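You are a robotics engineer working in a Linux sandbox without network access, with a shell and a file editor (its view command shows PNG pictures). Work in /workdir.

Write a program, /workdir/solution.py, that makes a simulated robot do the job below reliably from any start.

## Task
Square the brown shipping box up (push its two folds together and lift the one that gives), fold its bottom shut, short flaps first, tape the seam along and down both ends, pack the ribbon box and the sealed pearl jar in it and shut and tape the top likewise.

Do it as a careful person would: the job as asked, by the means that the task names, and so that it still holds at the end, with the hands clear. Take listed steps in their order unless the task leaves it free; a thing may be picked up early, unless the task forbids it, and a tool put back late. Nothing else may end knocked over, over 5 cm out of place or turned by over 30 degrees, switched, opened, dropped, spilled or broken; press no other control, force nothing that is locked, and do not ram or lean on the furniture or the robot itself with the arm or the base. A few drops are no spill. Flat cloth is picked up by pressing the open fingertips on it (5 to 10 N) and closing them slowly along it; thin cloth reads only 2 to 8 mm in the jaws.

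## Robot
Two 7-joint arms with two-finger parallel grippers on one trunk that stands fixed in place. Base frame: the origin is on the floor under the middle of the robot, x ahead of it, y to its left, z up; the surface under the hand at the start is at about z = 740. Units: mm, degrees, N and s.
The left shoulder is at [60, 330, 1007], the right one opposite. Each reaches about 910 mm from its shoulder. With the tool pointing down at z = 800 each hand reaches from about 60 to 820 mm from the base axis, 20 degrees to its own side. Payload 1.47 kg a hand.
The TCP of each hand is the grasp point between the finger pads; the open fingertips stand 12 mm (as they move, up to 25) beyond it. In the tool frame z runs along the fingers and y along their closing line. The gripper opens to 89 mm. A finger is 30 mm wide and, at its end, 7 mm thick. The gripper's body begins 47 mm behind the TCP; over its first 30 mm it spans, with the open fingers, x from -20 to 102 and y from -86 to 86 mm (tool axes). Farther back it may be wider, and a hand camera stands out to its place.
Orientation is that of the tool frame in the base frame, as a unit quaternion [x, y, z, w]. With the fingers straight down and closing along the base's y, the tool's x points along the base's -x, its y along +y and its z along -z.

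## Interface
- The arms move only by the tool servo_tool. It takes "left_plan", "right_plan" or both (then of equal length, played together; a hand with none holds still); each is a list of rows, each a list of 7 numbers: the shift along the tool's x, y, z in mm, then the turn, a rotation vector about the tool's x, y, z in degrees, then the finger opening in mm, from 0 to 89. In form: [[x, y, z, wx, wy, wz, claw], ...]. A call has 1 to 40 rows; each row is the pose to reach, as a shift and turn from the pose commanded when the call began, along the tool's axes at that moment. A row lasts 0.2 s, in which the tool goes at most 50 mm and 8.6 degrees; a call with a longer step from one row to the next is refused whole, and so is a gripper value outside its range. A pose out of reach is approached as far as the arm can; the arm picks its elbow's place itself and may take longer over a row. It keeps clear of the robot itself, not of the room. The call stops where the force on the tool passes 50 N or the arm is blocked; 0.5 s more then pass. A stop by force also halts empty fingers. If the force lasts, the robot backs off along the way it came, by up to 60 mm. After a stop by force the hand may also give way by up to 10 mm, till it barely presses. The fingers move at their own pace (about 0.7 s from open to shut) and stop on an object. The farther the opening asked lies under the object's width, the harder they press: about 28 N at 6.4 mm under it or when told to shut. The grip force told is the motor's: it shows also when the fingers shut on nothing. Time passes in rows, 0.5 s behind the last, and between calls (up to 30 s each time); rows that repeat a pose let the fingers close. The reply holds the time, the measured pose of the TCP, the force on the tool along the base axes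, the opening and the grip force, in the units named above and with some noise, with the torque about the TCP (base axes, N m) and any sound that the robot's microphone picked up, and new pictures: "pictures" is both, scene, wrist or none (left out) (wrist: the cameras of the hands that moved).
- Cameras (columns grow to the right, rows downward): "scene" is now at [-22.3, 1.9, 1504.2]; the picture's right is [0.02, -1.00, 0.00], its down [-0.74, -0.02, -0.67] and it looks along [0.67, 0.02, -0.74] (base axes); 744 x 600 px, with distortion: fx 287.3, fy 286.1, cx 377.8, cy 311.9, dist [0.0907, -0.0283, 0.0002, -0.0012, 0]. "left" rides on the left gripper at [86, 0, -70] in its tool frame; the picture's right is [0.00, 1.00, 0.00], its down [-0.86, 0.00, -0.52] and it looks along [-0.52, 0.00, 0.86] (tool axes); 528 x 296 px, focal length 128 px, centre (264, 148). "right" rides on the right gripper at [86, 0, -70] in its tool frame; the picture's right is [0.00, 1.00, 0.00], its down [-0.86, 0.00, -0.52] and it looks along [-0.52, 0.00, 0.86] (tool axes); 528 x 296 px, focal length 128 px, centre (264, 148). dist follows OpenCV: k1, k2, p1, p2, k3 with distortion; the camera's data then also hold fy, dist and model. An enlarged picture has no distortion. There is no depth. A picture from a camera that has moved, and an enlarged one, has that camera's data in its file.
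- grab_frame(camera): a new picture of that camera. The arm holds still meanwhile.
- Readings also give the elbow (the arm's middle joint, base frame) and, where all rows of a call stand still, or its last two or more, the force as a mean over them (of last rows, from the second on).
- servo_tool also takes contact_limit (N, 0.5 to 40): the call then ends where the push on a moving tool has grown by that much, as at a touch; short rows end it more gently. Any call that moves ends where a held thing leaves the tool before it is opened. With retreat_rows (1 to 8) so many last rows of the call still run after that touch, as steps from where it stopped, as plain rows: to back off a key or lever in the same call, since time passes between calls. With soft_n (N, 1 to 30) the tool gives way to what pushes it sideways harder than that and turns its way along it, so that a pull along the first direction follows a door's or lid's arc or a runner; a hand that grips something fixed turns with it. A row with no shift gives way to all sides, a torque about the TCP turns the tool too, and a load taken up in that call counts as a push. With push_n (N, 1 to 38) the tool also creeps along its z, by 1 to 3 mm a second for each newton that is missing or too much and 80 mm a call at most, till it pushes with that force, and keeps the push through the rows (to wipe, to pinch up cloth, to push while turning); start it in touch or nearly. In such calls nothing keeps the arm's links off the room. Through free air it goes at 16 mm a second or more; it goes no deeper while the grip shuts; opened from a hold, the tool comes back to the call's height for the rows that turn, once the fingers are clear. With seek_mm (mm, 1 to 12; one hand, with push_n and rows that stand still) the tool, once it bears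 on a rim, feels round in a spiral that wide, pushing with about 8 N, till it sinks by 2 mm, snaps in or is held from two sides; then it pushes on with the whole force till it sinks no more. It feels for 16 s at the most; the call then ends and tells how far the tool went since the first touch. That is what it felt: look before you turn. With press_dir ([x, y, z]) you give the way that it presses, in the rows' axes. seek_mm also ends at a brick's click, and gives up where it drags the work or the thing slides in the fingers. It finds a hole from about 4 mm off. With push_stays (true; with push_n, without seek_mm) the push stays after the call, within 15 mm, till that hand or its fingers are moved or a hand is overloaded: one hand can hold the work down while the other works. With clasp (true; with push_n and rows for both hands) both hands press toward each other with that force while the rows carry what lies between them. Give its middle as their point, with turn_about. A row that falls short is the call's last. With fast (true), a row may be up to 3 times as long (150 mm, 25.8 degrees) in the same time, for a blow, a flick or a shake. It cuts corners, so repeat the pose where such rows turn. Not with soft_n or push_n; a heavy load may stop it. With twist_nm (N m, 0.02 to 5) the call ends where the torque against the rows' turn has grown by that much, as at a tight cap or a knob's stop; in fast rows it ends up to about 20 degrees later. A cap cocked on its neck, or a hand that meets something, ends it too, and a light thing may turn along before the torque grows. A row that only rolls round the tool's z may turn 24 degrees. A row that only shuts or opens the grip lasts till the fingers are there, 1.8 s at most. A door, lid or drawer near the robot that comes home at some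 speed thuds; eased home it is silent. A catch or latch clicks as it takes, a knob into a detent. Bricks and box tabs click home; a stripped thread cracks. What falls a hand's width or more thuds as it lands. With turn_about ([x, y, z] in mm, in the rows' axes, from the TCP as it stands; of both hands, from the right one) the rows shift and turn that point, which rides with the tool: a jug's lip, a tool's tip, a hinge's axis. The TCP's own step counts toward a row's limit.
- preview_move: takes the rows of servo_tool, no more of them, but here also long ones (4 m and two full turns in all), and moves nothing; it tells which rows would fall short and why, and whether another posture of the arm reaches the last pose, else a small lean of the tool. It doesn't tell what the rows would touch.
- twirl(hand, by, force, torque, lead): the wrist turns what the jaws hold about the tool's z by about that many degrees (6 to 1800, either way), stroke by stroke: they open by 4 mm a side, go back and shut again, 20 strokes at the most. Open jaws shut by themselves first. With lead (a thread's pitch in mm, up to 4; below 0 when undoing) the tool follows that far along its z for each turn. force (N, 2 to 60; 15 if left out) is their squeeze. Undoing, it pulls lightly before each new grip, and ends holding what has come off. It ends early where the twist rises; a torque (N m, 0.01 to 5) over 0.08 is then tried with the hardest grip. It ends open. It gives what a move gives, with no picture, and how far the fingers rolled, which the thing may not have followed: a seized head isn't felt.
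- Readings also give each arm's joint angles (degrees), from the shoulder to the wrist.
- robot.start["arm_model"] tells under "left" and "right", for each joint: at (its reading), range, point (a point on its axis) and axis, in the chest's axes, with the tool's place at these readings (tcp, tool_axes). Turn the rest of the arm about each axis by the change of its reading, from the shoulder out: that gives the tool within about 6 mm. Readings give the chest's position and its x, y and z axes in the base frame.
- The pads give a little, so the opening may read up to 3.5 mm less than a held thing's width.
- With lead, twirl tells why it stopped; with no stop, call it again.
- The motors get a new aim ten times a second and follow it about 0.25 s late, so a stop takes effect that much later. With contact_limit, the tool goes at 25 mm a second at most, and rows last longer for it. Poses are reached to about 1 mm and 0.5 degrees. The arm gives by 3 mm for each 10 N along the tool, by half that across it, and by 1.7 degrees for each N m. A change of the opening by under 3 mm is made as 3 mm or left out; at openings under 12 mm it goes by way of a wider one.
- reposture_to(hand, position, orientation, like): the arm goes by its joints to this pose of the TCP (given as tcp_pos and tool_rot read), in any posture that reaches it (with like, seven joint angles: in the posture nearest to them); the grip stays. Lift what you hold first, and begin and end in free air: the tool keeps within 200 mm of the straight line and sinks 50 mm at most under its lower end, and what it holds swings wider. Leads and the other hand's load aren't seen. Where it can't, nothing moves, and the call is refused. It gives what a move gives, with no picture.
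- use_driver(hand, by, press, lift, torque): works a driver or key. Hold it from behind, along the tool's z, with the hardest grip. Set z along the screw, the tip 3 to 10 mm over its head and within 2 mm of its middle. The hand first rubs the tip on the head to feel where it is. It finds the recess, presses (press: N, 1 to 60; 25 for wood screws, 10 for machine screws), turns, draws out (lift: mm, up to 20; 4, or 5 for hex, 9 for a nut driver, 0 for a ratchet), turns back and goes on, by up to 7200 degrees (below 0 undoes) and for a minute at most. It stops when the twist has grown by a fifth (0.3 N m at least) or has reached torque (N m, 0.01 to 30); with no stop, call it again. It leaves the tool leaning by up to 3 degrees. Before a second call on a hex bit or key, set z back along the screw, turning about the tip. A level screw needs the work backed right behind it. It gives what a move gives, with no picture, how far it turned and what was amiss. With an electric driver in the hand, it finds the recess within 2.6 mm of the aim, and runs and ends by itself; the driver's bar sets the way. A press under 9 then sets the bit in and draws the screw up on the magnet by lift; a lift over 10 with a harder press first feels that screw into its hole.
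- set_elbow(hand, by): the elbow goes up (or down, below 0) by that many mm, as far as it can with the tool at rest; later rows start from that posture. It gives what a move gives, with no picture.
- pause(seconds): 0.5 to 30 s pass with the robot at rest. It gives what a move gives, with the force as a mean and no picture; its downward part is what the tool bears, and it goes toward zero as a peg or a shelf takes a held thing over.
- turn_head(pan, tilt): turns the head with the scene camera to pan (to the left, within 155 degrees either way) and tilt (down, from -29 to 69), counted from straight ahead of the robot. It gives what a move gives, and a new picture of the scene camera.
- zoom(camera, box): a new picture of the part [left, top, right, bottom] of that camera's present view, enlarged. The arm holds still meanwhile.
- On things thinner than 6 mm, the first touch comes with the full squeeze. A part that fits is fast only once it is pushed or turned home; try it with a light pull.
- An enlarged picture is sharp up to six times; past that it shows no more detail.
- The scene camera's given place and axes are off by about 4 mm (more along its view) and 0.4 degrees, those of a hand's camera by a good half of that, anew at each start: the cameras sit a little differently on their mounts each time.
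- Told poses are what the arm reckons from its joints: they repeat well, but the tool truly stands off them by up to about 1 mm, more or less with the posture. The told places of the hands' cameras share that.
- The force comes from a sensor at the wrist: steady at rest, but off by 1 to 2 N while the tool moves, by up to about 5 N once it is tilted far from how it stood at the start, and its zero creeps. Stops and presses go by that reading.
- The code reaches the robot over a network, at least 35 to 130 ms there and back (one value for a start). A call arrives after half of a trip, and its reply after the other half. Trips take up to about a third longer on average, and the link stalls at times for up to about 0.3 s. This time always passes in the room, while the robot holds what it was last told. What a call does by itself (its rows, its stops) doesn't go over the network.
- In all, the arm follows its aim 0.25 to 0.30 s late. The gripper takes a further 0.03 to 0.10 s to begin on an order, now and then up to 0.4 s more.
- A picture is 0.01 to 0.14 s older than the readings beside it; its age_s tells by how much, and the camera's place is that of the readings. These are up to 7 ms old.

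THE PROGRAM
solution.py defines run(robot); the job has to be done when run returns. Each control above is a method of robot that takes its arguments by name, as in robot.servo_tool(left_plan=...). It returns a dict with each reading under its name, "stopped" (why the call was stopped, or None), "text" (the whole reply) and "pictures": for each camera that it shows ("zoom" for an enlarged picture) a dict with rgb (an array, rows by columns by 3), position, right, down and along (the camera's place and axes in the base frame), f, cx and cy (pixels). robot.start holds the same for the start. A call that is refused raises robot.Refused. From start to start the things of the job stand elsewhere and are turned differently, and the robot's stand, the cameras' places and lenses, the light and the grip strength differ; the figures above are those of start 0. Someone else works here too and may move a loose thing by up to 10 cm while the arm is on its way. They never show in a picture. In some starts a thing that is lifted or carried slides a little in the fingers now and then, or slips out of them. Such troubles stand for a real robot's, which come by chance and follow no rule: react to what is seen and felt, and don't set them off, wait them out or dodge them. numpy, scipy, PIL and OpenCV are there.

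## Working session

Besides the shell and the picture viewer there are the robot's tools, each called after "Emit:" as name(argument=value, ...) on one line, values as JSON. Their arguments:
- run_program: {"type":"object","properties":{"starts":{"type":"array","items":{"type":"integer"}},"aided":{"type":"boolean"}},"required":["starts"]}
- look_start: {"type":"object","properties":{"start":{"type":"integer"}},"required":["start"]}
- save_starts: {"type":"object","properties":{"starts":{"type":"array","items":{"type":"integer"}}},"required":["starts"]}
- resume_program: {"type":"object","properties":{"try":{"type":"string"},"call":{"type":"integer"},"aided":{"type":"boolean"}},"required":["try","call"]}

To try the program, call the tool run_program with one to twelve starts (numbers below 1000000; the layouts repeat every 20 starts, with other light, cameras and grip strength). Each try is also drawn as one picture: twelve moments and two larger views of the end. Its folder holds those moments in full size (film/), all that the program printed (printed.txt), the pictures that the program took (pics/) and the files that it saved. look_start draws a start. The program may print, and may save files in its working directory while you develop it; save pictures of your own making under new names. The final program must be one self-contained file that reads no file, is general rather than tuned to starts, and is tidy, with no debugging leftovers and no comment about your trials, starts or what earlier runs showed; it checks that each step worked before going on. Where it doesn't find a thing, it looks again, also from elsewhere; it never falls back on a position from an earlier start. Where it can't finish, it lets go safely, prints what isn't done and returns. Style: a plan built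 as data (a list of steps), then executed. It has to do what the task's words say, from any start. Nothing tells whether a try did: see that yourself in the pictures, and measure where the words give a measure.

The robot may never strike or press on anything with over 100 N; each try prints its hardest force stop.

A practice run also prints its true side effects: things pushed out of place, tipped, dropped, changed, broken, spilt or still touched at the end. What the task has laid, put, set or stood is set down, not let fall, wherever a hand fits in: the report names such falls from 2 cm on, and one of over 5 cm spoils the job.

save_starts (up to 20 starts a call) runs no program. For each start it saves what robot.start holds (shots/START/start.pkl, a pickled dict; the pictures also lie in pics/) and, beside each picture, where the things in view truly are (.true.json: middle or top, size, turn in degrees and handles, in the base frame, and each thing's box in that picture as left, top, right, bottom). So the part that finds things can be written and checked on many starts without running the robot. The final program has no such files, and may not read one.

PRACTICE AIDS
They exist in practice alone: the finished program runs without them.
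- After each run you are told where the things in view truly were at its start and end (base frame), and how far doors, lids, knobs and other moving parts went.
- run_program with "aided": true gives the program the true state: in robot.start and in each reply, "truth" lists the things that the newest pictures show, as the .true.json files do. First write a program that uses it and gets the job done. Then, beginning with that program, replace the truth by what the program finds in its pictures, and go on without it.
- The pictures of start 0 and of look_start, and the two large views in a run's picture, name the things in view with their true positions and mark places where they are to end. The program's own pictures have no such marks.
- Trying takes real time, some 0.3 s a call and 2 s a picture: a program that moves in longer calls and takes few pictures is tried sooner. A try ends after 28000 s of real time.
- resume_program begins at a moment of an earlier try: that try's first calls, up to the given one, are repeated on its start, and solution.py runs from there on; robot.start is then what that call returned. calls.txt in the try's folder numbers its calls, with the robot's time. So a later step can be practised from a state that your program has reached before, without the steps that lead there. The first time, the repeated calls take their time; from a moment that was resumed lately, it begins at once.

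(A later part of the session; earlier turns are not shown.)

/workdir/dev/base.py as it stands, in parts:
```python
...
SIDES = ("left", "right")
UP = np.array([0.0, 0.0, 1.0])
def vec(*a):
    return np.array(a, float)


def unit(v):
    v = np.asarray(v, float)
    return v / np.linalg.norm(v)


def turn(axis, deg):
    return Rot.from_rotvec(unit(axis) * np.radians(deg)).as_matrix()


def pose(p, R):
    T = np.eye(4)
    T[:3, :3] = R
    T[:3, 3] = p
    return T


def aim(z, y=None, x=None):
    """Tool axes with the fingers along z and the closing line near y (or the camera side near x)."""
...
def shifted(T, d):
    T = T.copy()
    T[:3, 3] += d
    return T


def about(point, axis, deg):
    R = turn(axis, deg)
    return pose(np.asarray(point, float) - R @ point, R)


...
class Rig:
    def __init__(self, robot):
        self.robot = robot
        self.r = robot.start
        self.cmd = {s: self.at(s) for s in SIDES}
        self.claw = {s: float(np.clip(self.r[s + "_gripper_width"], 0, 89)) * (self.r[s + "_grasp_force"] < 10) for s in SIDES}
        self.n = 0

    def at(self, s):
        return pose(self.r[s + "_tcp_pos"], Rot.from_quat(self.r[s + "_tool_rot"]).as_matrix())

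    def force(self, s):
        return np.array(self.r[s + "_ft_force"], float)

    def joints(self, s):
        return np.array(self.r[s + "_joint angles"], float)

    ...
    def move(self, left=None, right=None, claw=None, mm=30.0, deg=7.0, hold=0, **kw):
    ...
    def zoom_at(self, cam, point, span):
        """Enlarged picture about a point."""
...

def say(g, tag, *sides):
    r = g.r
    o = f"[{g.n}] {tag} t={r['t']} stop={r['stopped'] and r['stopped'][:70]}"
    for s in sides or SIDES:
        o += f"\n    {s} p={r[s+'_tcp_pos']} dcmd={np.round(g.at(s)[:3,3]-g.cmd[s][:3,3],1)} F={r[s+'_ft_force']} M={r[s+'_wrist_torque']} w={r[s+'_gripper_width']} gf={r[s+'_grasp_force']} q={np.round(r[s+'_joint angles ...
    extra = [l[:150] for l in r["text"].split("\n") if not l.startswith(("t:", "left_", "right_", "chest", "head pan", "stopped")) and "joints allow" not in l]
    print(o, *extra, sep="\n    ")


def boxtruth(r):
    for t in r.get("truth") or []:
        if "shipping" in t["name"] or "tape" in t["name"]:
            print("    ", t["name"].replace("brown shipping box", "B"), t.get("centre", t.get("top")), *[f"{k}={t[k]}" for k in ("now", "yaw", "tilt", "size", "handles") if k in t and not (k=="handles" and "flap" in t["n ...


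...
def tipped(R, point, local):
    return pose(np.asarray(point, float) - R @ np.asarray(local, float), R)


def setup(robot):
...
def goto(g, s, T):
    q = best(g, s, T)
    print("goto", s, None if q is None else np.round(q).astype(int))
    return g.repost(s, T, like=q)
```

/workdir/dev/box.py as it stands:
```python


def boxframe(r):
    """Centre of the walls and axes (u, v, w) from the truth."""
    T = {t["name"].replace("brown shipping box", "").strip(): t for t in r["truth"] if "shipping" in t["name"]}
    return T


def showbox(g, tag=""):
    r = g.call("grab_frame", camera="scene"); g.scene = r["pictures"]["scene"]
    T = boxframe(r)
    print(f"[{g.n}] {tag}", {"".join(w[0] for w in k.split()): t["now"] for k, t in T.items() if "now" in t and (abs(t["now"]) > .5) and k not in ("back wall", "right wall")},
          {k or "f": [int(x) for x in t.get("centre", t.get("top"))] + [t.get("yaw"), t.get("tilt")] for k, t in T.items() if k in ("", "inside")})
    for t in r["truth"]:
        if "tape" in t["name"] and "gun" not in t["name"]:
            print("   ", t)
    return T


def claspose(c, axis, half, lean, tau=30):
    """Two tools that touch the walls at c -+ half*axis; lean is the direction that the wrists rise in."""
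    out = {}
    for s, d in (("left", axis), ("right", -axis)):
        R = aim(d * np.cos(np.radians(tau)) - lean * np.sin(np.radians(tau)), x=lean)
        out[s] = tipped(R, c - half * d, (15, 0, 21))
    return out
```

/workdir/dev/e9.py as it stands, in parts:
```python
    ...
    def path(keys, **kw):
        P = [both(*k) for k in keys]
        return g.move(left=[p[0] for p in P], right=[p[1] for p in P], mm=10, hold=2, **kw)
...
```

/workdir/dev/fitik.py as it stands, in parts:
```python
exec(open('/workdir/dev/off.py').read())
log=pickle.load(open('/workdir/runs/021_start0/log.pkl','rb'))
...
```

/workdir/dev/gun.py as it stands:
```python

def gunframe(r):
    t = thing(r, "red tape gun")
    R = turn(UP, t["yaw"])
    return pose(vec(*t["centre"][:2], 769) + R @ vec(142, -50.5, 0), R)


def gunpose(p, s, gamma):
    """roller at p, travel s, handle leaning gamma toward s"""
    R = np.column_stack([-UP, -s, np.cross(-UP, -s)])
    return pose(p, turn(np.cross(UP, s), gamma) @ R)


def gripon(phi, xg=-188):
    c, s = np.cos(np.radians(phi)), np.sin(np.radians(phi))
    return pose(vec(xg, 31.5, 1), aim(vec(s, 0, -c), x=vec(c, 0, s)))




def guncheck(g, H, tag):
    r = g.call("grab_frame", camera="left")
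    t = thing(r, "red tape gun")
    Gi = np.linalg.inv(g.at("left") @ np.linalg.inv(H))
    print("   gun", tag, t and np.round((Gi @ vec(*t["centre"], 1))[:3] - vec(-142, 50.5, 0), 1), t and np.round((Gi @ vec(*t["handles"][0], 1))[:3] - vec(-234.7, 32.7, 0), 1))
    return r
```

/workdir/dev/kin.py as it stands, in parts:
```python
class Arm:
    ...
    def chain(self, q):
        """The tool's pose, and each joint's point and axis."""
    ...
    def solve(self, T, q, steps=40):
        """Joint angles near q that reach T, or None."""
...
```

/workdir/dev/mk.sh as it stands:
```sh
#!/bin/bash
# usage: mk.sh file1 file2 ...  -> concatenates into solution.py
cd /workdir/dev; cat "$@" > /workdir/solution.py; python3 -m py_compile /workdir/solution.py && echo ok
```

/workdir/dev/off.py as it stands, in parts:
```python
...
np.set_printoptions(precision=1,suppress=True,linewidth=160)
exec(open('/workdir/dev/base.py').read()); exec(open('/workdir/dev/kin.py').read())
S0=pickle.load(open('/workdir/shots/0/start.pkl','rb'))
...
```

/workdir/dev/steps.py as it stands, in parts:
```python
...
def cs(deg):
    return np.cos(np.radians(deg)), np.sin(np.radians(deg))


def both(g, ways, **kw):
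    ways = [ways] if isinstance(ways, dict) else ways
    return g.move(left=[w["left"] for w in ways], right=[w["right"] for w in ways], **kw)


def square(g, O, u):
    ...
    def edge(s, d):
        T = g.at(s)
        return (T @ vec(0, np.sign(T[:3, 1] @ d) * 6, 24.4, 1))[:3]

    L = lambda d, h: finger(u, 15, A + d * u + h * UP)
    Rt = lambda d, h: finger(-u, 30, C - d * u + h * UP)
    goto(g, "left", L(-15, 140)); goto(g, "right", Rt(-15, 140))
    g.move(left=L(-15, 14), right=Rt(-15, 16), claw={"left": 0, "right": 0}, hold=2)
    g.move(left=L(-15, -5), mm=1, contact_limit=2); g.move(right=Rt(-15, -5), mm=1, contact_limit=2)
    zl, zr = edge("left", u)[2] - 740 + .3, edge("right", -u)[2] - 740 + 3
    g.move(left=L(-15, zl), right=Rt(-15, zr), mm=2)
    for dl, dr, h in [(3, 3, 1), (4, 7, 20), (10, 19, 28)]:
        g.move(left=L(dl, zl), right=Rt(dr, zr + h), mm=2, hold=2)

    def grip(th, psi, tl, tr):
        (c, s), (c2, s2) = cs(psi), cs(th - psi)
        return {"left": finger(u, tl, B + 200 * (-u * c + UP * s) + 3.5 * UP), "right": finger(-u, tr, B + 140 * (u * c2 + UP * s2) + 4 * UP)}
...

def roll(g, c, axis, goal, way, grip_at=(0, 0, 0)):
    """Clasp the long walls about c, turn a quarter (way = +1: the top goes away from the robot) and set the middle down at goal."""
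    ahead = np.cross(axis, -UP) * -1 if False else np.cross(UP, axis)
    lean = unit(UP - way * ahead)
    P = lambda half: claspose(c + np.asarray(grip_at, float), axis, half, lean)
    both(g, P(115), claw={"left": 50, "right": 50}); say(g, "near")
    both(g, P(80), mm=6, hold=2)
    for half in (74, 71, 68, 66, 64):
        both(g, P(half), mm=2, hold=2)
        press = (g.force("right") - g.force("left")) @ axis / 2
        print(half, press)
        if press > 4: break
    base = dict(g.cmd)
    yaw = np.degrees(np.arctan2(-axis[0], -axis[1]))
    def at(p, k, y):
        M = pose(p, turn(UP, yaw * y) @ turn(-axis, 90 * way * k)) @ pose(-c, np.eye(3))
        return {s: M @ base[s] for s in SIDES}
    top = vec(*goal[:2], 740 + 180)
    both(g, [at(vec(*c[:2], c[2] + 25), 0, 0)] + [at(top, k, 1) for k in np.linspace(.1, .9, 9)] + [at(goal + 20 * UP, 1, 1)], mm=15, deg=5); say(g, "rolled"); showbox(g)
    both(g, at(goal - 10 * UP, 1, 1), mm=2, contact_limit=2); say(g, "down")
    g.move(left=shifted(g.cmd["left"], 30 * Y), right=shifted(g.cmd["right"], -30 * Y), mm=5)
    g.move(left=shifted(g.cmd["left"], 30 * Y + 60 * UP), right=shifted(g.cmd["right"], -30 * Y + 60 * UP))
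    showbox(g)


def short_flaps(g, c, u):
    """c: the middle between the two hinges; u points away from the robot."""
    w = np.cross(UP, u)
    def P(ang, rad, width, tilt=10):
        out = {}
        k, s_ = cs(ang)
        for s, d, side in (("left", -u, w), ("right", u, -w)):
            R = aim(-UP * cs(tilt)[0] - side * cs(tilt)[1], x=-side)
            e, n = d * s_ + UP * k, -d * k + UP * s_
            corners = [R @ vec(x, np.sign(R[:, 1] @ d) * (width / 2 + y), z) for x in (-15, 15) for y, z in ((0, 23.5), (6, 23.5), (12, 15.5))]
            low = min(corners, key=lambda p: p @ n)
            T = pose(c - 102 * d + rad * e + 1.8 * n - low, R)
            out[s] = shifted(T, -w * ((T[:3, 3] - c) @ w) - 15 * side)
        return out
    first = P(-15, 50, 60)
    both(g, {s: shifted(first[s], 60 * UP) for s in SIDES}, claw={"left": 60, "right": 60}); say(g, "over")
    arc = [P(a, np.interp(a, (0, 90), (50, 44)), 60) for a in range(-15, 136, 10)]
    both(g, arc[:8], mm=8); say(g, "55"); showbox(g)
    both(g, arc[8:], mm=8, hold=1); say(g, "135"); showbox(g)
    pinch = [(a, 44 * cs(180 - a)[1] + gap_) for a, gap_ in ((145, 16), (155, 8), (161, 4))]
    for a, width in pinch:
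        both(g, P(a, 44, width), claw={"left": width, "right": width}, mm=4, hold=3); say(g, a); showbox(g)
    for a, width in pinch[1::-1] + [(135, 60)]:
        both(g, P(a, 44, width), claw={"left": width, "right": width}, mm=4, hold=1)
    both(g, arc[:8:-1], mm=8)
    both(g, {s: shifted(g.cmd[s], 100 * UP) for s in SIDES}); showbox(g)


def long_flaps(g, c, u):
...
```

```bash
cd /workdir
cat > dev/mock.py <<'E'
"""Kinematic stand-in for the robot: follows rows by min-norm IK and records postures."""
import numpy as np, pickle
from scipy.spatial.transform import Rotation as Rot
def segdist(a,b,c,d):
    P=a+np.linspace(0,1,8)[:,None]*(b-a); Q=c+np.linspace(0,1,8)[:,None]*(d-c)
    return np.linalg.norm(P[:,None]-Q[None],axis=2).min()
class Mock:
    class Refused(Exception): pass
    def __init__(s, ns, n=0):
        s.ns=ns; s.start=pickle.load(open(f'/workdir/shots/{n}/start.pkl','rb'))
        s.arm={k:ns['Arm'](s.start,k) for k in ('left','right')}
        s.q={k:np.array(s.start[k+'_joint angles'],float) for k in s.arm}
        s.w={k:88.8 for k in s.arm}; s.T={k:s.arm[k].chain(s.q[k])[0] for k in s.arm}
        s.reset(); s.t=0
    def reset(s): s.hist={k:[] for k in s.arm}; s.near=1e9; s.fail=[]
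    def note(s):
        P={}
        for k in s.arm:
            T,p,a=s.arm[k].chain(s.q[k]); P[k]=[p[0],p[2],p[3],p[4],p[6],T[:3,3]-80*T[:3,2]]
            s.hist[k].append(np.r_[s.q[k],p[3],p[4],p[6]])
        s.near=min(s.near,*[segdist(a,b,c,d) for a,b in zip(P['left'][2:],P['left'][3:]) for c,d in zip(P['right'][2:],P['right'][3:])])
    def report(s,tag):
        print(f'== {tag}: arms {s.near:.0f}', s.fail[:2] or '')
        for k in s.arm:
            H=np.array(s.hist[k])
            if len(H) and np.ptp(H[:,:7],axis=0).max()>1:
                print('  ',k[0],' '.join(f'{a:.0f}..{b:.0f}' for a,b in zip(H[:,:7].min(0),H[:,:7].max(0))),f'| elbow z>{H[:,9].min():.0f} wrist z>{min(H[:,12].min(),H[:,15].min()):.0f} x {H[:,10].min():.0f}..{H[:,10].max():.0f}')
        s.reset()
    def reply(s,stopped=None):
        r={'stopped':stopped,'text':'','t':round(s.t,1),'truth':[],'pictures':{'scene':s.start['pictures']['scene'],'zoom':None}}
        for k in s.arm:
            r.update({k+'_tcp_pos':s.T[k][:3,3].round(1).tolist(),k+'_tool_rot':Rot.from_matrix(s.T[k][:3,:3]).as_quat().tolist(),k+'_ft_force':[0,0,0],k+'_wrist_torque':[0,0,0],k+'_gripper_width':s.w[k],k+'_grasp_force':0,k+'_joint angles':s.q[k].tolist()})
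        return r
    def servo_tool(s,left_plan=None,right_plan=None,**kw):
        plans={k:p for k,p in (('left',left_plan),('right',right_plan)) if p}
        T0=dict(s.T); n=len(next(iter(plans.values())))
        if 'contact_limit' in kw: n=max(1,int(n*.7))
        for i in range(n):
            for k,p in plans.items():
                T=T0[k]@s.ns['pose'](p[i][:3],Rot.from_rotvec(p[i][3:6],degrees=True).as_matrix())
                q=s.arm[k].solve(T,s.q[k],60)
                if q is None: s.fail.append((k,T[:3,3].round().tolist()))
                else: s.q[k]=q
                s.T[k]=T; s.w[k]=p[i][6]
            s.note(); s.t+=.2
        return s.reply('the force on the tool changed' if 'contact_limit' in kw else None)
    def reposture_to(s,hand,position,orientation,like=None):
        T=s.ns['pose'](position,Rot.from_quat(orientation).as_matrix())
        q=s.arm[hand].solve(T,like if like is not None else s.q[hand],200)
        if q is None: s.fail.append((hand,'repost'))
        else: s.q[hand]=q
        s.T[hand]=T; s.note(); return s.reply()
    def __getattr__(s,name):
        return lambda **kw: s.reply()
def load(*files):
    ns={}
    for f in files: exec(compile(open('/workdir/dev/'+f).read(),f,'exec'),ns)
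    return ns
E
cd dev; python3 - <<'E'
s=open('steps.py').read()
a=s.index('def roll('); b=s.index('def short_flaps')
s=s[:a]+'''def roll(g, c, axis, goal, way, grip_at=(0, 0, 0), tau=30):
    """Clasp the long walls about c, turn a quarter (way = +1: the top goes away from the robot) and set the middle down at goal."""
    ahead = np.cross(UP, axis)
    lean = unit(UP - way * ahead)
    def P(half):
        out = {}
        for s, d in (("left", axis), ("right", -axis)):
            R = aim(d * cs(tau)[0] - lean * cs(tau)[1], x=ahead + way * UP)
            out[s] = tipped(R, c + np.asarray(grip_at, float) - half * d, (0, np.sign(R[:, 1] @ lean) * 6, 24.4))
        return out
    both(g, P(115), claw={"left": 0, "right": 0}); say(g, "near")
    both(g, P(80), mm=6, hold=2)
    for half in (74, 71, 68, 66, 64):
        both(g, P(half), mm=2, hold=2)
        press = (g.force("right") - g.force("left")) @ axis / 2
        print(half, press)
        if press > 4: break
    base = dict(g.cmd)
    yaw = np.degrees(np.arctan2(-axis[0], -axis[1]))
    def at(p, k, y):
        M = pose(p, turn(UP, yaw * y) @ turn(-axis, 90 * way * k)) @ pose(-c, np.eye(3))
        return {s: M @ base[s] for s in SIDES}
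    top = vec(*goal[:2], 740 + 180)
    both(g, [at(vec(*c[:2], c[2] + 25), 0, 0)] + [at(top, k, 1) for k in np.linspace(.1, .9, 9)] + [at(goal + 20 * UP, 1, 1)], mm=15, deg=5); say(g, "rolled"); showbox(g)
    both(g, at(goal - 10 * UP, 1, 1), mm=2, contact_limit=2); say(g, "down")
    g.move(left=shifted(g.cmd["left"], 30 * Y), right=shifted(g.cmd["right"], -30 * Y), mm=5)
    g.move(left=shifted(g.cmd["left"], 30 * Y + 60 * UP), right=shifted(g.cmd["right"], -30 * Y + 60 * UP))
    showbox(g)


def rest(g, x=420, z=1080):
    both(g, {s: pose(vec(x, y, z), aim(-UP, x=X)) for s, y in (("left", 300), ("right", -200))})


'''+s[b:]
s+='''

GRIP = pose(vec(-182, 31.5, 1), aim(-UP, x=X))


def take_gun(g, G):
    T = G @ GRIP
    g.move(left=shifted(T, 120 * UP), claw={"left": 60})
    g.move(left=T, mm=15, hold=1)
    g.move(claw={"left": 0}, hold=3)
    g.move(left=gun_lift(G), mm=12, deg=5)


def gun_lift(G):
    """Hand poses that raise the gun on its nose."""
    nose = (G @ vec(10, 0, -29, 1))[:3]
    T = G @ GRIP
    out = []
    for a in np.linspace(0, 50, 6)[1:]:
        P = about(nose, G[:3, 1], a) @ T
        back = (P[:3, 3] - T[:3, 3]) @ G[:3, 0] + a / 50 * np.clip(T[0, 3] - 400, 0, 200)
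        out.append(shifted(P, -back * G[:3, 0]))
    return out


def hold_pose(c, u, along, half, h, tilt=15):
    R = aim(-UP * cs(tilt)[0] - u * cs(tilt)[1], x=u)
    return tipped(R, c + along * u + h * UP, (15 if tilt > 0 else -15, 0, 24))
'''
open('steps.py','w').write(s)
E
cat > t1.py <<'E'
import sys; sys.path.insert(0,'/workdir/dev')
from mock import *
ns=load('base.py','kin.py','box.py','gun.py','steps.py'); globals().update(ns)
ns['say']=lambda *a:None; ns['showbox']=lambda *a:{}; ns['print']=lambda *a:None
xb,yb=float(sys.argv[1]),float(sys.argv[2])
m=Mock(ns); g=setup(m)
u=vec(*cs(-90),0); O=vec(xb+30,yb+170,740)
c=square(g,O,u); m.report('square')
roll(g,c,u,vec(xb,yb,871),1); m.report('roll')
rest(g); m.report('rest')
short_flaps(g,vec(xb,yb,929),X); m.report('short')
rest(g); m.report('rest')
long_flaps(g,vec(xb,yb,933),X); m.report('long')
rest(g); m.report('rest')
G=pose(vec(663,400,769),turn(UP,2))
take_gun(g,G); m.report('take')
for top in (935,868):
    P=lambda s,h,gam: gunpose(vec(xb+s,yb,top+h),X,gam)@GRIP
    g.move(left=[shifted(g.cmd['left'],100*UP),P(-140,0,-10)]); m.report('to start')
    g.move(right=hold_pose(vec(xb,yb,top),X,70,0,0)); 
    g.move(left=[P(-116,-50,-10),P(-116,12,-10),P(-20,12,0)]); m.report('tape1')
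    g.move(right=pose(vec(xb,-200,1080),aim(-UP,x=X)))
    g.move(left=[P(116,12,55),P(116,-50,55),P(116,-50,30),P(130,50,30)]); m.report('tape2')
goto(g,'left',pose(vec(420,300,1080),aim(-UP,x=X))); m.reset()
roll(g,vec(xb,yb,871),u,vec(xb,yb,844),-1); m.report('roll2')
roll(g,vec(xb,yb,844),u,vec(xb,yb,804),-1,grip_at=(25,0,0)); m.report('roll3')
rest(g); m.report('rest')
short_flaps(g,vec(xb,yb,862),X); m.report('short')
E
python3 t1.py 400 80
```

```text
== square: arms 312 
   l 13..27 -19..11 -41..-23 133..146 9..53 34..82 -59..-18 | elbow z>1286 wrist z>908 x 358..390
   r -10..32 -3..21 -30..14 98..140 4..91 22..75 -55..139 | elbow z>1262 wrist z>878 x 353..409
== roll: arms 315 
   l 24..38 -25..24 -47..-27 125..162 44..101 48..105 -117..-13 | elbow z>1259 wrist z>902 x 281..457
   r 12..24 -10..19 -5..8 127..153 66..131 42..84 -121..-2 | elbow z>1266 wrist z>902 x 288..445
== rest: arms 445 
   l 28..36 -25..11 -45..-23 120..124 -10..49 83..101 -11..14 | elbow z>1288 wrist z>1017 x 346..447
   r 13..15 -19..6 -6..4 117..129 1..60 80..82 1..19 | elbow z>1293 wrist z>1017 x 348..437
== short: arms 148 
   l 37..53 -23..16 -29..-24 88..120 -9..18 51..81 -74..9 | elbow z>1276 wrist z>1061 x 355..486
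   r 18..44 -23..2 5..20 108..127 2..9 43..80 -37..15 | elbow z>1297 wrist z>1061 x 202..333
== rest: arms 167 
   l 35..53 -25..-1 -27..-23 103..121 -10..8 73..83 -58..14 | elbow z>1292 wrist z>1216 x 346..417
   r 16..39 -20..-8 3..15 110..119 1..7 69..81 -31..19 | elbow z>1300 wrist z>1217 x 265..348
== long: arms 169 
   l 35..54 -34..-23 -38..-25 122..147 -4..36 44..81 -6..13 | elbow z>1273 wrist z>1067 x 324..343
   r 18..34 -21..-4 -0..6 119..138 7..57 37..78 -3..18 | elbow z>1299 wrist z>1067 x 324..344
== rest: arms 275 
   l 35..44 -32..-25 -31..-24 120..136 -10..20 64..83 8..15 | elbow z>1280 wrist z>1178 x 327..346
   r 18..28 -19..-17 2..2 117..128 1..38 55..81 12..19 | elbow z>1301 wrist z>1178 x 328..348
== take: arms 516 
   l 25..34 -25..29 -45..-26 102..137 -11..21 31..104 -26..13 | elbow z>1243 wrist z>920 x 353..544
== to start: arms 437 [('left', [197.0, 81.0, 1109.0])]
   l 14..33 -68..27 -49..-18 93..175 0..71 83..125 -21..62 | elbow z>1161 wrist z>1028 x 164..544
== tape1: arms 173 [('left', [209.0, 81.0, 1084.0]), ('left', [221.0, 81.0, 1059.0])]
   l 14..22 -74..-33 -18..-8 153..181 71..86 75..83 58..67 | elbow z>1140 wrist z>1080 x 147..284
   r 19..32 -15..31 4..14 75..116 1..4 80..85 22..44 | elbow z>1231 wrist z>1107 x 359..473
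== tape2: arms 177 
   l 17..24 -33..37 -25..-17 92..153 86..100 79..99 58..113 | elbow z>1212 wrist z>1015 x 284..587
   r 17..30 -22..25 3..14 82..120 1..4 79..83 20..42 | elbow z>1250 wrist z>1118 x 328..459
== to start: arms 361 [('left', [222.0, 81.0, 1055.0]), ('left', [197.0, 81.0, 1042.0])]
   l 20..26 -58..14 -26..-15 93..176 85..95 74..95 55..106 | elbow z>1206 wrist z>1069 x 181..523
== tape1: arms 172 [('left', [209.0, 81.0, 1017.0]), ('left', [221.0, 81.0, 992.0])]
   l 20..26 -58..-25 -23..-15 157..177 85..87 74..80 45..55 | elbow z>1206 wrist z>1056 x 181..294
   r 18..31 -19..34 5..15 83..120 2..4 73..80 22..43 | elbow z>1223 wrist z>1040 x 340..472
== tape2: arms 175 
   l 18..28 -25..45 -29..-23 93..157 87..102 80..101 46..107 | elbow z>1181 wrist z>948 x 294..592
   r 16..29 -22..28 4..15 89..120 2..4 73..82 19..42 | elbow z>1242 wrist z>1056 x 328..460
== roll2: arms 315 
   l 2..11 -20..20 -22..-5 121..163 4..100 58..95 -119..5 | elbow z>1265 wrist z>902 x 276..454
   r 15..27 -20..19 -7..6 121..160 7..135 42..81 -123..19 | elbow z>1266 wrist z>902 x 280..446
== roll3: arms 315 
   l 4..14 -24..28 -26..-14 120..162 55..101 57..95 -122..-13 | elbow z>1243 wrist z>887 x 280..481
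   r 14..27 -14..27 -6..6 121..160 69..136 40..81 -126..-5 | elbow z>1245 wrist z>887 x 284..473
== rest: arms 445 
   l -16..7 -36..-21 -22..16 121..162 7..75 49..83 -95..-2 | elbow z>1276 wrist z>979 x 262..344
   r -6..22 -33..-17 2..22 117..160 7..112 30..82 -99..13 | elbow z>1281 wrist z>979 x 256..346
== short: arms 153 
   l -14..2 -22..19 17..29 98..123 1..8 39..80 -65..-6 | elbow z>1269 wrist z>994 x 352..490
   r -4..23 -26..11 22..42 118..132 -3..17 32..80 -38..9 | elbow z>1286 wrist z>994 x 198..331
```

```bash
cd /workdir/dev; cat >> box.py <<'E'


def truebox(g):
    T = showbox(g)
    P = {k: np.array(T[k]["centre"]) for k in ("left wall", "right wall", "back wall", "") if k in T}
    if "left wall" in P and "right wall" in P:
        c, u = (P["left wall"] + P["right wall"]) / 2, unit(P["left wall"] - P["right wall"])
    else:
        c, u = (P[""] + P["back wall"]) / 2, unit(np.cross(UP, P[""] - P["back wall"]))
    u = u * np.sign(u[0])
    print("   box", np.round(c), np.round(u, 3))
    return c, u
E
cat > e16.py <<'E'

def run(robot):
    g = setup(robot)
    u = vec(*cs(-107), 0)
    roll(g, vec(458, 47, 842), u, vec(450, 80, 871), 1)
    rest(g); c, u = truebox(g)
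    short_flaps(g, vec(*c[:2], 929), u)
    rest(g); c, u = truebox(g)
    long_flaps(g, vec(*c[:2], 933), u)
    rest(g); c, u = truebox(g)
    g.zoom_at("scene", c + 60 * UP, 350)
E
./mk.sh base.py kin.py box.py gun.py steps.py e16.py; sed -n 17,20p ../runs/020_start0/calls.txt
```

```text
ok
17 44.2 s servo_tool
18 44.3 s grab_frame
19 48.1 s servo_tool
20 54.2 s servo_tool
```

Emit:
resume_program(try="020_start0", call=18, aided=true)

```text
start 0: the program ran to its end; ended at 115 s after 48 calls; force stops 6, the hardest at 64 N; side effects: none; picture: runs/022_start0/film.png
truly, at the start (base frame, mm): ribbon box middle [693.0, -241.0, 764.0], turned -74.0 degrees; brown shipping box inside top [450.0, 205.0, 813.0], turned -107.0 degrees; sealed pearl jar middle [437.0, -292.0, 771.0], turned 25.0 degrees; red tape gun middle [521.0, 445.0, 769.0], turned 2.0 degrees; brown shipping box left wall middle [511.0, 218.0, 748.0], turned to 2.0 degrees (shut 90.0, open 0.0); upper foot middle [500.0, -615.0, 753.0], turned -2.0 degrees; swift spindle middle [465.0, -517.0, 790.0], turned 90.0 degrees; brown shipping box left bottom flap middle [423.0, 245.0, 748.0], turned to 0.0 degrees (shut 90.0, open 0.0); brown shipping box left top flap middle [599.0, 190.0, 748.0], turned to 0.0 degrees (shut 90.0, open 0.0); bearing ring middle [525.0, -517.0, 768.0], turned 90.0 degrees; yarn peg middle [445.0, -465.0, 789.0], turned 90.0 degrees; yarn peg middle [495.0, -465.0, 789.0], turned 90.0 degrees; brown shipping box front bottom flap middle [410.0, 218.0, 742.0], turned to 0.0 degrees (shut 90.0, open 0.0); brown shipping box front top flap middle [594.0, 160.0, 742.0], turned to 0.0 degrees (shut 90.0, open 0.0); yarn peg middle [545.0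, -465.0, 789.0], turned 90.0 degrees; bearing ring middle [585.0, -517.0, 768.0], turned 90.0 degrees
truly, at the end (base frame, mm): brown shipping box middle [447.0, 159.0, 871.0], turned 176.0 degrees; ribbon box middle [693.0, -241.0, 764.0], turned -74.0 degrees; brown shipping box inside top [442.0, 87.0, 926.0], turned 176.0 degrees; sealed pearl jar middle [437.0, -292.0, 771.0], turned 25.0 degrees; brown shipping box front bottom flap middle [447.0, 160.0, 968.0], turned to -2.1 degrees (shut 90.0, open 0.0); brown shipping box back bottom flap middle [427.0, 16.0, 968.0], turned to -0.7 degrees (shut 90.0, open 0.0); brown shipping box right bottom flap middle [361.0, 91.0, 953.0], turned to 45.3 degrees (shut 90.0, open 0.0); brown shipping box left bottom flap middle [509.0, 85.0, 948.0], turned to 56.5 degrees (shut 90.0, open 0.0); brown shipping box back wall middle [427.0, 16.0, 871.0], turned to 94.5 degrees (shut 90.0, open 0.0); brown shipping box right wall middle [335.0, 94.0, 871.0], turned to 85.5 degrees (shut 90.0, open 0.0); brown shipping box left wall middle [539.0, 81.0, 871.0], turned to 85.5 degrees (shut 90.0, open 0.0); brown shipping box front top flap middle [447.0, 158.0, 775.0], turned to 0.7 degrees (shut 90.0, open 0.0); red tape gun middle [521.0, 445.0, 769.0], turned 2.0 degrees; brown shipping box back top flap middle [427.0, 17.0, 775.0], turned to 1.3 degrees (shut 90.0, open 0.0); brown shipping box right top flap middle [335.0, 94.0, 779.0], turned to 0.0 degrees (shut 90.0, open 0.0); brown shipping box left top flap middle [539.0, 81.0, 779.0], turned to -0.0 degrees (shut 90.0, open 0.0)
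truly, parts that move: brown shipping box left wall turns from 90 (shut) to 0 (open) degrees: 2 at the start, 2 to 135 on the way, 85.5 at the end; brown shipping box left bottom flap turns from 90 (shut) to 0 (open) degrees: 0 at the start, 0 to 101.2 on the way, 56.5 at the end; brown shipping box left top flap turns from 90 (shut) to 0 (open) degrees: 0 at the start, 0 to 0 on the way, -0 at the end; brown shipping box front bottom flap turns from 90 (shut) to 0 (open) degrees: 0 at the start, -14.1 to 4.5 on the way, -2.1 at the end; brown shipping box front top flap turns from 90 (shut) to 0 (open) degrees: 0 at the start, -2.7 to 0.7 on the way, 0.7 at the end; brown shipping box back wall turns from 90 (shut) to 0 (open) degrees: 178 at the start, 45 to 178 on the way, 94.5 at the end; brown shipping box right wall turns from 90 (shut) to 0 (open) degrees: 2 at the start, 2 to 135 on the way, 85.5 at the end; brown shipping box right top flap turns from 90 (shut) to 0 (open) degrees: -0 at the start, -0 to -0 on the way, 0 at the end
tf': -1.2, 'btf': 1.1} {'f': [440, 148, 872, -176.0, 90]}
[22] 161 t=84.4 stop=None
    left p=[541.1, 62.8, 917.6] dcmd=[-2.8 -4.1  3.9] F=[-4.2, -3.0, 8.2] M=[0.12, 0.31, 0.13] w=33.1 gf=15.3 q=[  1  17  28 108   2  53 -63]
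    right p=[361.7, 95.8, 925.8] dcmd=[0. 0. 0.] F=[10.2, 2.2, 13.2] M=[-0.18, 0.43, 0.55] w=63.7 gf=15.5 q=[ 39   7  14 119   6  46 -42]
    stops so far: 1, the hardest at 51 N
[23]  {'rbf': 72.5, 'lbf': 97.8, 'lw': 87.2, 'fbf': -8.3, 'bbf': -1.5} {'f': [440, 149, 871, -176.0, 90]}
[29]  {'rbf': 45.6, 'lbf': 57.0, 'fbf': -8.3, 'bbf': -1.5, 'lw': 85.5, 'btf': 0.8} {'f': [452, 145, 871, -180.0, 90], 'inside': [452, 73, 926, -180.0, None]}
[31]  {'fbf': -8.3, 'bbf': -1.5, 'rbf': 45.6, 'lbf': 57.0, 'lw': 85.5, 'btf': 0.8} {'f': [452, 145, 871, -180.0, 90], 'inside': [452, 73, 926, -180.0, None]}
   box [447.  72. 871.] [1.    0.005 0.   ]
[32] over t=98.9 stop=None
    left p=[446.6, 183.1, 1064.0] dcmd=[ 0.1 -0.5 -0.2] F=[0.7, -0.4, 0.5] M=[0.1, 0.09, -0.06] w=0.0 gf=22.4 q=[ -9 -18   8 126  44  77 -13]
    right p=[448.5, -39.9, 1061.7] dcmd=[ 1.  -1.3 -2.5] F=[0.6, -0.6, -0.4] M=[0.13, 0.05, 0.05] w=0.0 gf=22.6 q=[ 23 -12  -1 124  43  59   3]
    stops so far: 1, the hardest at 51 N
20 [-1.  24.5  0.3] [  0.9 -25.    2.9]
[34]  {'bbf': 3.7, 'fbf': 4.5, 'rbf': 45.8, 'lbf': 57.0, 'lw': 89.5, 'btf': 0.9} {'f': [455, 144, 872, 178.0, 90], 'inside': [452, 73, 926, 178.0, None]}
50 [ 0.2  2.6 -0.2] [ 0.8 -3.2 -0.7]
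[36]  {'bbf': 3.5, 'fbf': 4.4, 'lbf': 57.0, 'rbf': 45.8, 'lw': 89.4, 'ftf': 0.6} {'f': [460, 150, 872, 176.0, 90], 'inside': [455, 79, 926, 176.0, None]}
80 [ 0.2  2.3 -0.5] [ 0.9 -3.2 -0.7]
[38]  {'bbf': 3.5, 'fbf': 4.4, 'rbf': 45.8, 'lbf': 56.9, 'lw': 89.4} {'f': [463, 147, 872, 178.0, 90], 'inside': [461, 75, 926, 178.0, None]}
92 [0.9 2.2 0. ] [ 0.7 -3.1 -0.6]
[40]  {'bbf': 3.5, 'fbf': 4.4, 'rbf': 45.8, 'lbf': 57.0, 'lw': 89.5} {'f': [466, 146, 872, 179.0, 90], 'inside': [465, 74, 926, 179.0, None]}
96 [0.8 2.1 1.9] [ 0.8 -3.6  0.4]
[42]  {'bbf': 3.5, 'fbf': 4.4, 'rbf': 45.9, 'lbf': 57.0, 'lw': 89.5} {'f': [469, 146, 871, 180.0, 90], 'inside': [469, 74, 926, 180.0, None]}
[45]  {'bbf': 3.5, 'fbf': 4.4, 'rbf': 45.9, 'lbf': 57.0, 'lw': 89.5} {'f': [471, 146, 930, -180.0, 90], 'inside': [471, 74, 985, -180.0, None]}
[47]  {'fbf': -2.1, 'bbf': -0.7, 'rbf': 45.3, 'lbf': 56.5, 'lw': 85.5, 'ftf': 0.7, 'btf': 1.3} {'f': [447, 159, 871, 176.0, 90], 'inside': [442, 87, 926, 176.0, None]}
   box [437.  88. 871.] [ 0.998 -0.064  0.   ]
```

```bash
cd /workdir; cat > dev/show.sh <<'E'
#!/bin/bash
# compact view of a run's printed output: show.sh NNN [from] [to]
grep -v "stops so far\|hardest press" /workdir/runs/$1_*/printed.txt | sed -e 's/ M=\[[^]]*\]//; s/ gf=[0-9.]*//; s/, /,/g' | cut -c1-170 | sed -n "${2:-1},${3:-999}p"
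E
chmod +x dev/show.sh; dev/show.sh 022 1 48; cp $(ls runs/022_start0/pics/*zoom.png | tail -1) pics/m.png
```

```text
[1] near t=46.3 stop=None
    left p=[492.9,181.6,847.0] dcmd=[-1.   0.1  0. ] F=[-0.3,0.1,-1.0] w=0.0 q=[ -20   21   12  132   75   69 -109]
    right p=[413.2,-84.9,846.8] dcmd=[ 0.6 -0.3 -0.2] F=[0.3,-1.4,0.0] w=0.0 q=[  20   -1    4  162  148   52 -128]
74 3.2675755513545424
71 6.711793468665555
[5] rolled t=57.0 stop=None
    left p=[454.5,176.4,895.8] dcmd=[-0.5  1.3 -0.2] F=[1.5,4.1,-0.8] w=0.0 q=[-18  23  12 119  52  88  -5]
    right p=[456.1,-17.1,895.5] dcmd=[ 1.1 -2.  -0.5] F=[-0.3,-4.6,-0.3] w=0.0 q=[ 17  24  -4 117  71  80  -2]
[6]  {'lw': 90.1} {'f': [448,152,890,-178.0,90],'inside': [449,80,944,-178.0,None]}
[7] down t=60.0 stop=stopped in row 12 (left hand): the force on the tool changed by as muc
    left p=[454.6,176.6,876.8] dcmd=[0. 0. 0.] F=[1.5,2.5,-0.6] w=0.0 q=[-17  25  12 118  52  86  -7]
    right p=[456.1,-17.3,877.0] dcmd=[0. 0. 0.] F=[-0.3,-3.5,-0.6] w=0.0 q=[ 17  26  -4 117  71  80  -4]
[10]  {'lw': 89.7} {'f': [448,152,871,-179.0,90],'inside': [449,80,926,-179.0,None]}
[12]  {'lw': 89.7} {'f': [448,152,871,-179.0,90],'inside': [449,80,926,-179.0,None]}
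   box [448.  80. 871.] [1.   0.02 0.  ]
[13] over t=69.3 stop=None
    left p=[606.9,66.4,1049.8] dcmd=[-0.5 -1.7  0.3] F=[-0.1,-0.2,0.0] w=60.0 q=[  3  25  27  74  -2  78 -62]
    right p=[288.4,93.5,1050.5] dcmd=[-1.2  1.6  1. ] F=[0.4,-0.2,-0.1] w=60.0 q=[ 42  -7  16 113   8  66 -36]
[14] 55 t=74.3 stop=None
    left p=[552.3,66.7,986.6] dcmd=[ 2.4 -0.3  3.8] F=[5.6,-0.2,3.2] w=60.7 q=[  0  14  28 100   3  63 -64]
    right p=[343.8,95.9,985.5] dcmd=[-3.3  2.9  2.7] F=[-5.4,-0.3,2.3] w=60.7 q=[ 40   1  14 115   7  56 -41]
[15]  {'rbf': 28.7,'lbf': 28.3,'lw': 73.6,'fbf': -6.1,'bbf': -6.3} {'inside': [467,77,926,178.0,None]}
[16] 135 t=77.7 stop=None
    left p=[540.5,56.6,939.5] dcmd=[0. 0. 0.] F=[-19.0,-2.7,25.6] w=71.5 q=[  0  16  28 105   3  57 -63]
    right p=[361.3,96.8,943.5] dcmd=[0. 0. 0.] F=[15.8,3.2,17.5] w=68.3 q=[ 40   5  14 118   6  47 -41]
[17]  {'rbf': 54.3,'lbf': 56.9,'lw': 78.5,'bbf': -12.5,'fbf': -14.1,'ftf': -2.7,'btf': 3.6} {'f': [468,147,871,177.0,90],'inside': [464,75,926,177.0,None]}
[18] 145 t=79.9 stop=stopped in row 9 (left hand): the force on the tool passed its limit a
    left p=[541.9,59.8,931.0] dcmd=[0. 0. 0.] F=[5.5,-0.1,9.6] w=83.5 q=[  1  16  28 106   2  55 -62]
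    right p=[365.0,97.5,938.9] dcmd=[0. 0. 0.] F=[-0.6,0.7,4.4] w=58.9 q=[ 39   6  14 118   5  46 -42]
[19]  {'rbf': 61.4,'lbf': 77.9,'lw': 86.1,'fbf': -8.1,'bbf': -1.7,'ftf': -0.9,'btf': 1.5} {'f': [449,149,871,-178.0,90],'inside': [452,77,926,-178.0,None]}
[20] 155 t=82.4 stop=stopped in row 8 (left hand): the held thing left the tool; the comman
    left p=[538.4,60.1,918.2] dcmd=[0. 0. 0.] F=[1.5,-0.7,1.2] w=33.1 q=[  1  16  28 109   2  52 -64]
    right p=[362.2,95.1,925.6] dcmd=[0. 0. 0.] F=[-0.6,0.3,0.5] w=63.2 q=[ 38   7  14 118   7  47 -43]
[21]  {'rbf': 73.7,'lbf': 97.1,'lw': 87.2,'fbf': -8.3,'bbf': -1.5,'ftf': -1.2,'btf': 1.1} {'f': [440,148,872,-176.0,90]}
[22] 161 t=84.4 stop=None
    left p=[541.1,62.8,917.6] dcmd=[-2.8 -4.1  3.9] F=[-4.2,-3.0,8.2] w=33.1 q=[  1  17  28 108   2  53 -63]
    right p=[361.7,95.8,925.8] dcmd=[0. 0. 0.] F=[10.2,2.2,13.2] w=63.7 q=[ 39   7  14 119   6  46 -42]
[23]  {'rbf': 72.5,'lbf': 97.8,'lw': 87.2,'fbf': -8.3,'bbf': -1.5} {'f': [440,149,871,-176.0,90]}
[29]  {'rbf': 45.6,'lbf': 57.0,'fbf': -8.3,'bbf': -1.5,'lw': 85.5,'btf': 0.8} {'f': [452,145,871,-180.0,90],'inside': [452,73,926,-180.0,None]}
[31]  {'fbf': -8.3,'bbf': -1.5,'rbf': 45.6,'lbf': 57.0,'lw': 85.5,'btf': 0.8} {'f': [452,145,871,-180.0,90],'inside': [452,73,926,-180.0,None]}
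   box [447.  72. 871.] [1.    0.005 0.   ]
[32] over t=98.9 stop=None
    left p=[446.6,183.1,1064.0] dcmd=[ 0.1 -0.5 -0.2] F=[0.7,-0.4,0.5] w=0.0 q=[ -9 -18   8 126  44  77 -13]
    right p=[448.5,-39.9,1061.7] dcmd=[ 1.  -1.3 -2.5] F=[0.6,-0.6,-0.4] w=0.0 q=[ 23 -12  -1 124  43  59   3]
20 [-1.  24.5  0.3] [  0.9 -25.    2.9]
[34]  {'bbf': 3.7,'fbf': 4.5,'rbf': 45.8,'lbf': 57.0,'lw': 89.5,'btf': 0.9} {'f': [455,144,872,178.0,90],'inside': [452,73,926,178.0,None]}
50 [ 0.2  2.6 -0.2] [ 0.8 -3.2 -0.7]
[36]  {'bbf': 3.5,'fbf': 4.4,'lbf': 57.0,'rbf': 45.8,'lw': 89.4,'ftf': 0.6} {'f': [460,150,872,176.0,90],'inside': [455,79,926,176.0,None]}
```

View /workdir/pics/m.png

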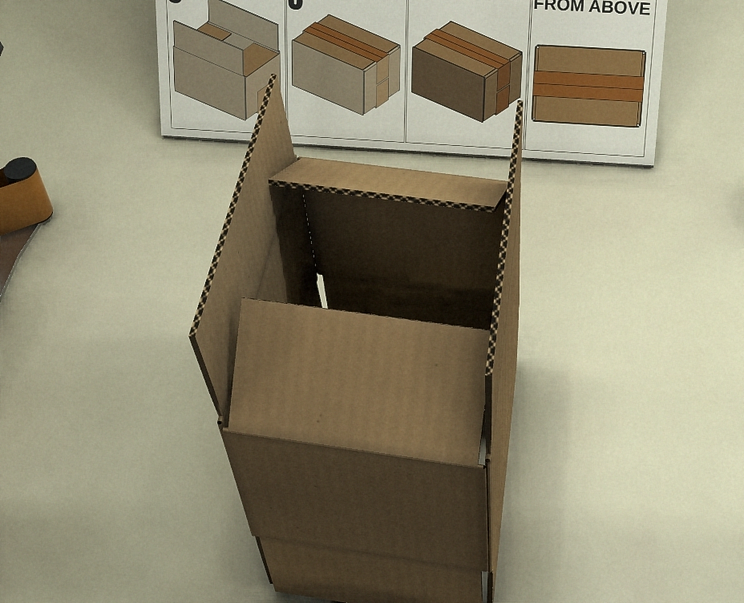

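```bash
cd /workdir/dev; python3 - <<'E'
s=open('steps.py').read()
s=s.replace('''def P(ang, rad, width, tilt=10):''','''def P(ang, rad, width):''')
s=s.replace('''for s, d, side in (("left", -u, w), ("right", u, -w)):
            R = aim(-UP * cs(tilt)[0] - side * cs(tilt)[1], x=-side)''','''for s, d in (("left", -u), ("right", u)):
            R = aim(-UP, x=w)''')
s=s.replace("- 15 * side)","+ 18 * w)")
open('steps.py','w').write(s)
E
cat > e16.py <<'E'

def run(robot):
    g = setup(robot)
    c, u = truebox(g)
    short_flaps(g, vec(*c[:2], 929), u)
    rest(g); c, u = truebox(g)
    long_flaps(g, vec(*c[:2], 933), u)
    rest(g); c, u = truebox(g)
    g.zoom_at("scene", c + 60 * UP, 350)
E
python3 - <<'E'
s=open('/workdir/dev/base.py').read()
a=s.index('def say('); b=s.index('def boxtruth')
s=s[:a]+'''def say(g, tag, *sides):
    r = g.r
    o = f"[{g.n}] {tag}" + (" STOP " + r["stopped"][11:75] if r["stopped"] else "")
    for s in sides or SIDES:
        o += f" |{s[0]} d{np.round(g.at(s)[:3,3]-g.cmd[s][:3,3]).astype(int)} F{np.round(r[s+'_ft_force'],1)} w{r[s+'_gripper_width']:.0f}"
    extra = [l[:110] for l in r["text"].split("\\n") if not l.startswith(("t:", "left_", "right_", "chest", "head pan", "stopped", "stops so", "hardest")) and "joints allow" not in l]
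    print(o, *extra, sep="\\n    ")


'''+s[b:]
open('/workdir/dev/base.py','w').write(s)
E
./mk.sh base.py kin.py box.py gun.py steps.py e16.py
```

```text
ok
```

Emit:
resume_program(try="022_start0", call=29, aided=true)

```text
start 0: the program ran to its end; ended at 112 s after 37 calls; force stops 5, the hardest at 64 N; side effects: none; picture: runs/023_start0/film.png
truly, at the start (base frame, mm): ribbon box middle [693.0, -241.0, 764.0], turned -74.0 degrees; brown shipping box inside top [450.0, 205.0, 813.0], turned -107.0 degrees; sealed pearl jar middle [437.0, -292.0, 771.0], turned 25.0 degrees; red tape gun middle [521.0, 445.0, 769.0], turned 2.0 degrees; brown shipping box left wall middle [511.0, 218.0, 748.0], turned to 2.0 degrees (shut 90.0, open 0.0); upper foot middle [500.0, -615.0, 753.0], turned -2.0 degrees; swift spindle middle [465.0, -517.0, 790.0], turned 90.0 degrees; brown shipping box left bottom flap middle [423.0, 245.0, 748.0], turned to 0.0 degrees (shut 90.0, open 0.0); brown shipping box left top flap middle [599.0, 190.0, 748.0], turned to 0.0 degrees (shut 90.0, open 0.0); bearing ring middle [525.0, -517.0, 768.0], turned 90.0 degrees; yarn peg middle [445.0, -465.0, 789.0], turned 90.0 degrees; yarn peg middle [495.0, -465.0, 789.0], turned 90.0 degrees; brown shipping box front bottom flap middle [410.0, 218.0, 742.0], turned to 0.0 degrees (shut 90.0, open 0.0); brown shipping box front top flap middle [594.0, 160.0, 742.0], turned to 0.0 degrees (shut 90.0, open 0.0); yarn peg middle [545.0, -465.0, 789.0], turned 90.0 degrees; bearing ring middle [585.0, -517.0, 768.0], turned 90.0 degrees
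truly, at the end (base frame, mm): brown shipping box middle [433.0, 165.0, 871.0], turned 180.0 degrees; ribbon box middle [693.0, -241.0, 764.0], turned -74.0 degrees; brown shipping box inside top [432.0, 93.0, 926.0], turned 180.0 degrees; sealed pearl jar middle [437.0, -292.0, 771.0], turned 25.0 degrees; brown shipping box front bottom flap middle [433.0, 165.0, 968.0], turned to -0.2 degrees (shut 90.0, open 0.0); brown shipping box back bottom flap middle [424.0, 22.0, 968.0], turned to 0.1 degrees (shut 90.0, open 0.0); brown shipping box right bottom flap middle [355.0, 92.0, 949.0], turned to 54.0 degrees (shut 90.0, open 0.0); brown shipping box left bottom flap middle [502.0, 94.0, 950.0], turned to 52.4 degrees (shut 90.0, open 0.0); brown shipping box back wall middle [424.0, 22.0, 871.0], turned to 93.3 degrees (shut 90.0, open 0.0); brown shipping box right wall middle [327.0, 94.0, 871.0], turned to 86.7 degrees (shut 90.0, open 0.0); brown shipping box left wall middle [530.0, 93.0, 871.0], turned to 86.7 degrees (shut 90.0, open 0.0); brown shipping box front top flap middle [433.0, 164.0, 775.0], turned to 1.4 degrees (shut 90.0, open 0.0); red tape gun middle [521.0, 445.0, 769.0], turned 2.0 degrees; brown shipping box right top flap middle [327.0, 94.0, 779.0], turned to 0.0 degrees (shut 90.0, open 0.0); brown shipping box back top flap middle [424.0, 23.0, 775.0], turned to 1.3 degrees (shut 90.0, open 0.0); brown shipping box left top flap middle [530.0, 93.0, 779.0], turned to -0.0 degrees (shut 90.0, open 0.0)
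truly, parts that move: brown shipping box left wall turns from 90 (shut) to 0 (open) degrees: 2 at the start, 2 to 90.3 on the way, 86.7 at the end; brown shipping box left bottom flap turns from 90 (shut) to 0 (open) degrees: 0 at the start, 0 to 93.1 on the way, 52.4 at the end; brown shipping box left top flap turns from 90 (shut) to 0 (open) degrees: 0 at the start, 0 to 0 on the way, -0 at the end; brown shipping box front bottom flap turns from 90 (shut) to 0 (open) degrees: 0 at the start, -0.2 to 4.8 on the way, -0.2 at the end; brown shipping box front top flap turns from 90 (shut) to 0 (open) degrees: 0 at the start, -0.8 to 1.4 on the way, 1.4 at the end; brown shipping box back wall turns from 90 (shut) to 0 (open) degrees: 101.3 at the start, 89.7 to 101.3 on the way, 93.3 at the end; brown shipping box back top flap turns from 90 (shut) to 0 (open) degrees: 0 at the start, -0.4 to 1.3 on the way, 1.3 at the end; brown shipping box back bottom flap turns from 90 (shut) to 0 (open) degrees: 0 at the start, 0 to 4.8 on the way, 0.1 at the end
8.0, None]}
[5] 135 |l d[-2 -2  3] F[-2.7 -0.7  7.2] w64 |r d[2 0 4] F[3.9 0.5 6.7] w64
[6]  {'lbf': 77.4, 'rbf': 78.2, 'lw': 88.4, 'btf': 0.6} {'f': [449, 153, 871, -178.0, 90], 'inside': [451, 81, 926, -178.0, None]}
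[7] 145 |l d[-1 -2  4] F[-1.4 -1.5  6.9] w45 |r d[2 0 4] F[3.8 0.5 7. ] w46
[8]  {'lbf': 88.2, 'rbf': 88.5, 'lw': 88.4} {'f': [449, 153, 871, -178.0, 90], 'inside': [451, 81, 926, -178.0, None]}
[9] 155 |l d[ 0 -2  7] F[-3.1  1.3 11.1] w34 |r d[1 0 7] F[ 1.3 -2.1 11. ] w34
[10]  {'lbf': 92.4, 'rbf': 93.7, 'lw': 88.4} {'f': [448, 153, 871, -178.0, 90], 'inside': [450, 81, 926, -178.0, None]}
[11] 161 |l d[ 0 -2  8] F[-3.6  1.7 12.6] w34 |r d[1 0 6] F[ 0.4 -2.1 11.9] w33
[12]  {'lbf': 93.1, 'rbf': 96.6, 'lw': 88.4} {'f': [448, 153, 871, -178.0, 90], 'inside': [450, 81, 926, -178.0, None]}
[18]  {'rbf': 54.3, 'lbf': 52.8, 'lw': 87.1, 'btf': 0.8} {'f': [448, 153, 871, -178.0, 90], 'inside': [451, 82, 926, -178.0, None]}
[20]  {'rbf': 54.3, 'lbf': 52.8, 'lw': 87.1, 'btf': 0.8} {'f': [448, 153, 871, -178.0, 90], 'inside': [451, 82, 926, -178.0, None]}
   box [448.  82. 871.] [0.999 0.034 0.   ]
[21] over |l d[0 0 0] F[ 0.8 -0.3  0.4] w0 |r d[-1  0 -2] F[ 0.2 -0.6 -0.2] w0
20 [-0.6 22.7  1.9] [  0.1 -23.2   2.9]
[23]  {'bbf': 4.8, 'fbf': 4.8, 'rbf': 54.4, 'lbf': 53.0, 'lw': 89.9, 'btf': 1.0} {'f': [452, 153, 871, 180.0, 90], 'inside': [452, 81, 926, 180.0, None]}
50 [0.9 1.8 0.6] [ 0.9 -2.1 -0.2]
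[25]  {'bbf': 4.7, 'fbf': 4.5, 'rbf': 54.4, 'lbf': 53.1, 'lw': 89.8, 'btf': 0.7} {'f': [457, 153, 871, -179.0, 90], 'inside': [458, 82, 926, -179.0, None]}
80 [0.2 3.3 0.6] [ 0.6 -3.8  0.6]
[27]  {'bbf': 4.7, 'fbf': 4.6, 'rbf': 54.3, 'lbf': 53.1, 'lw': 89.9, 'btf': 1.2, 'ftf': -0.8} {'f': [460, 150, 872, -178.0, 90], 'inside': [464, 78, 926, -178.0, None]}
92 [0.5 3.1 1.2] [ 0.4 -3.9 -0.5]
[29]  {'bbf': 4.6, 'fbf': 4.6, 'rbf': 54.3, 'lbf': 53.2, 'lw': 89.9} {'f': [465, 151, 871, -177.0, 90], 'inside': [468, 80, 926, -177.0, None]}
96 [0.4 3.5 2.5] [ 0.  -4.5  1.9]
[31]  {'bbf': 4.7, 'fbf': 4.6, 'rbf': 54.3, 'lbf': 53.3, 'lw': 89.9, 'ftf': 1.1} {'f': [468, 153, 871, -177.0, 90], 'inside': [472, 81, 926, -177.0, None]}
[34]  {'bbf': 4.7, 'fbf': 4.6, 'rbf': 54.3, 'lbf': 53.4, 'lw': 89.9, 'ftf': 1.0} {'f': [470, 154, 930, -177.0, 90], 'inside': [474, 82, 984, -177.0, None]}
[36]  {'rbf': 54.0, 'lbf': 52.4, 'lw': 86.7, 'ftf': 1.4, 'btf': 1.3} {'f': [433, 165, 871, 180.0, 90], 'inside': [432, 93, 926, 180.0, None]}
   box [428.  94. 871.] [ 1.    -0.005  0.   ]
```

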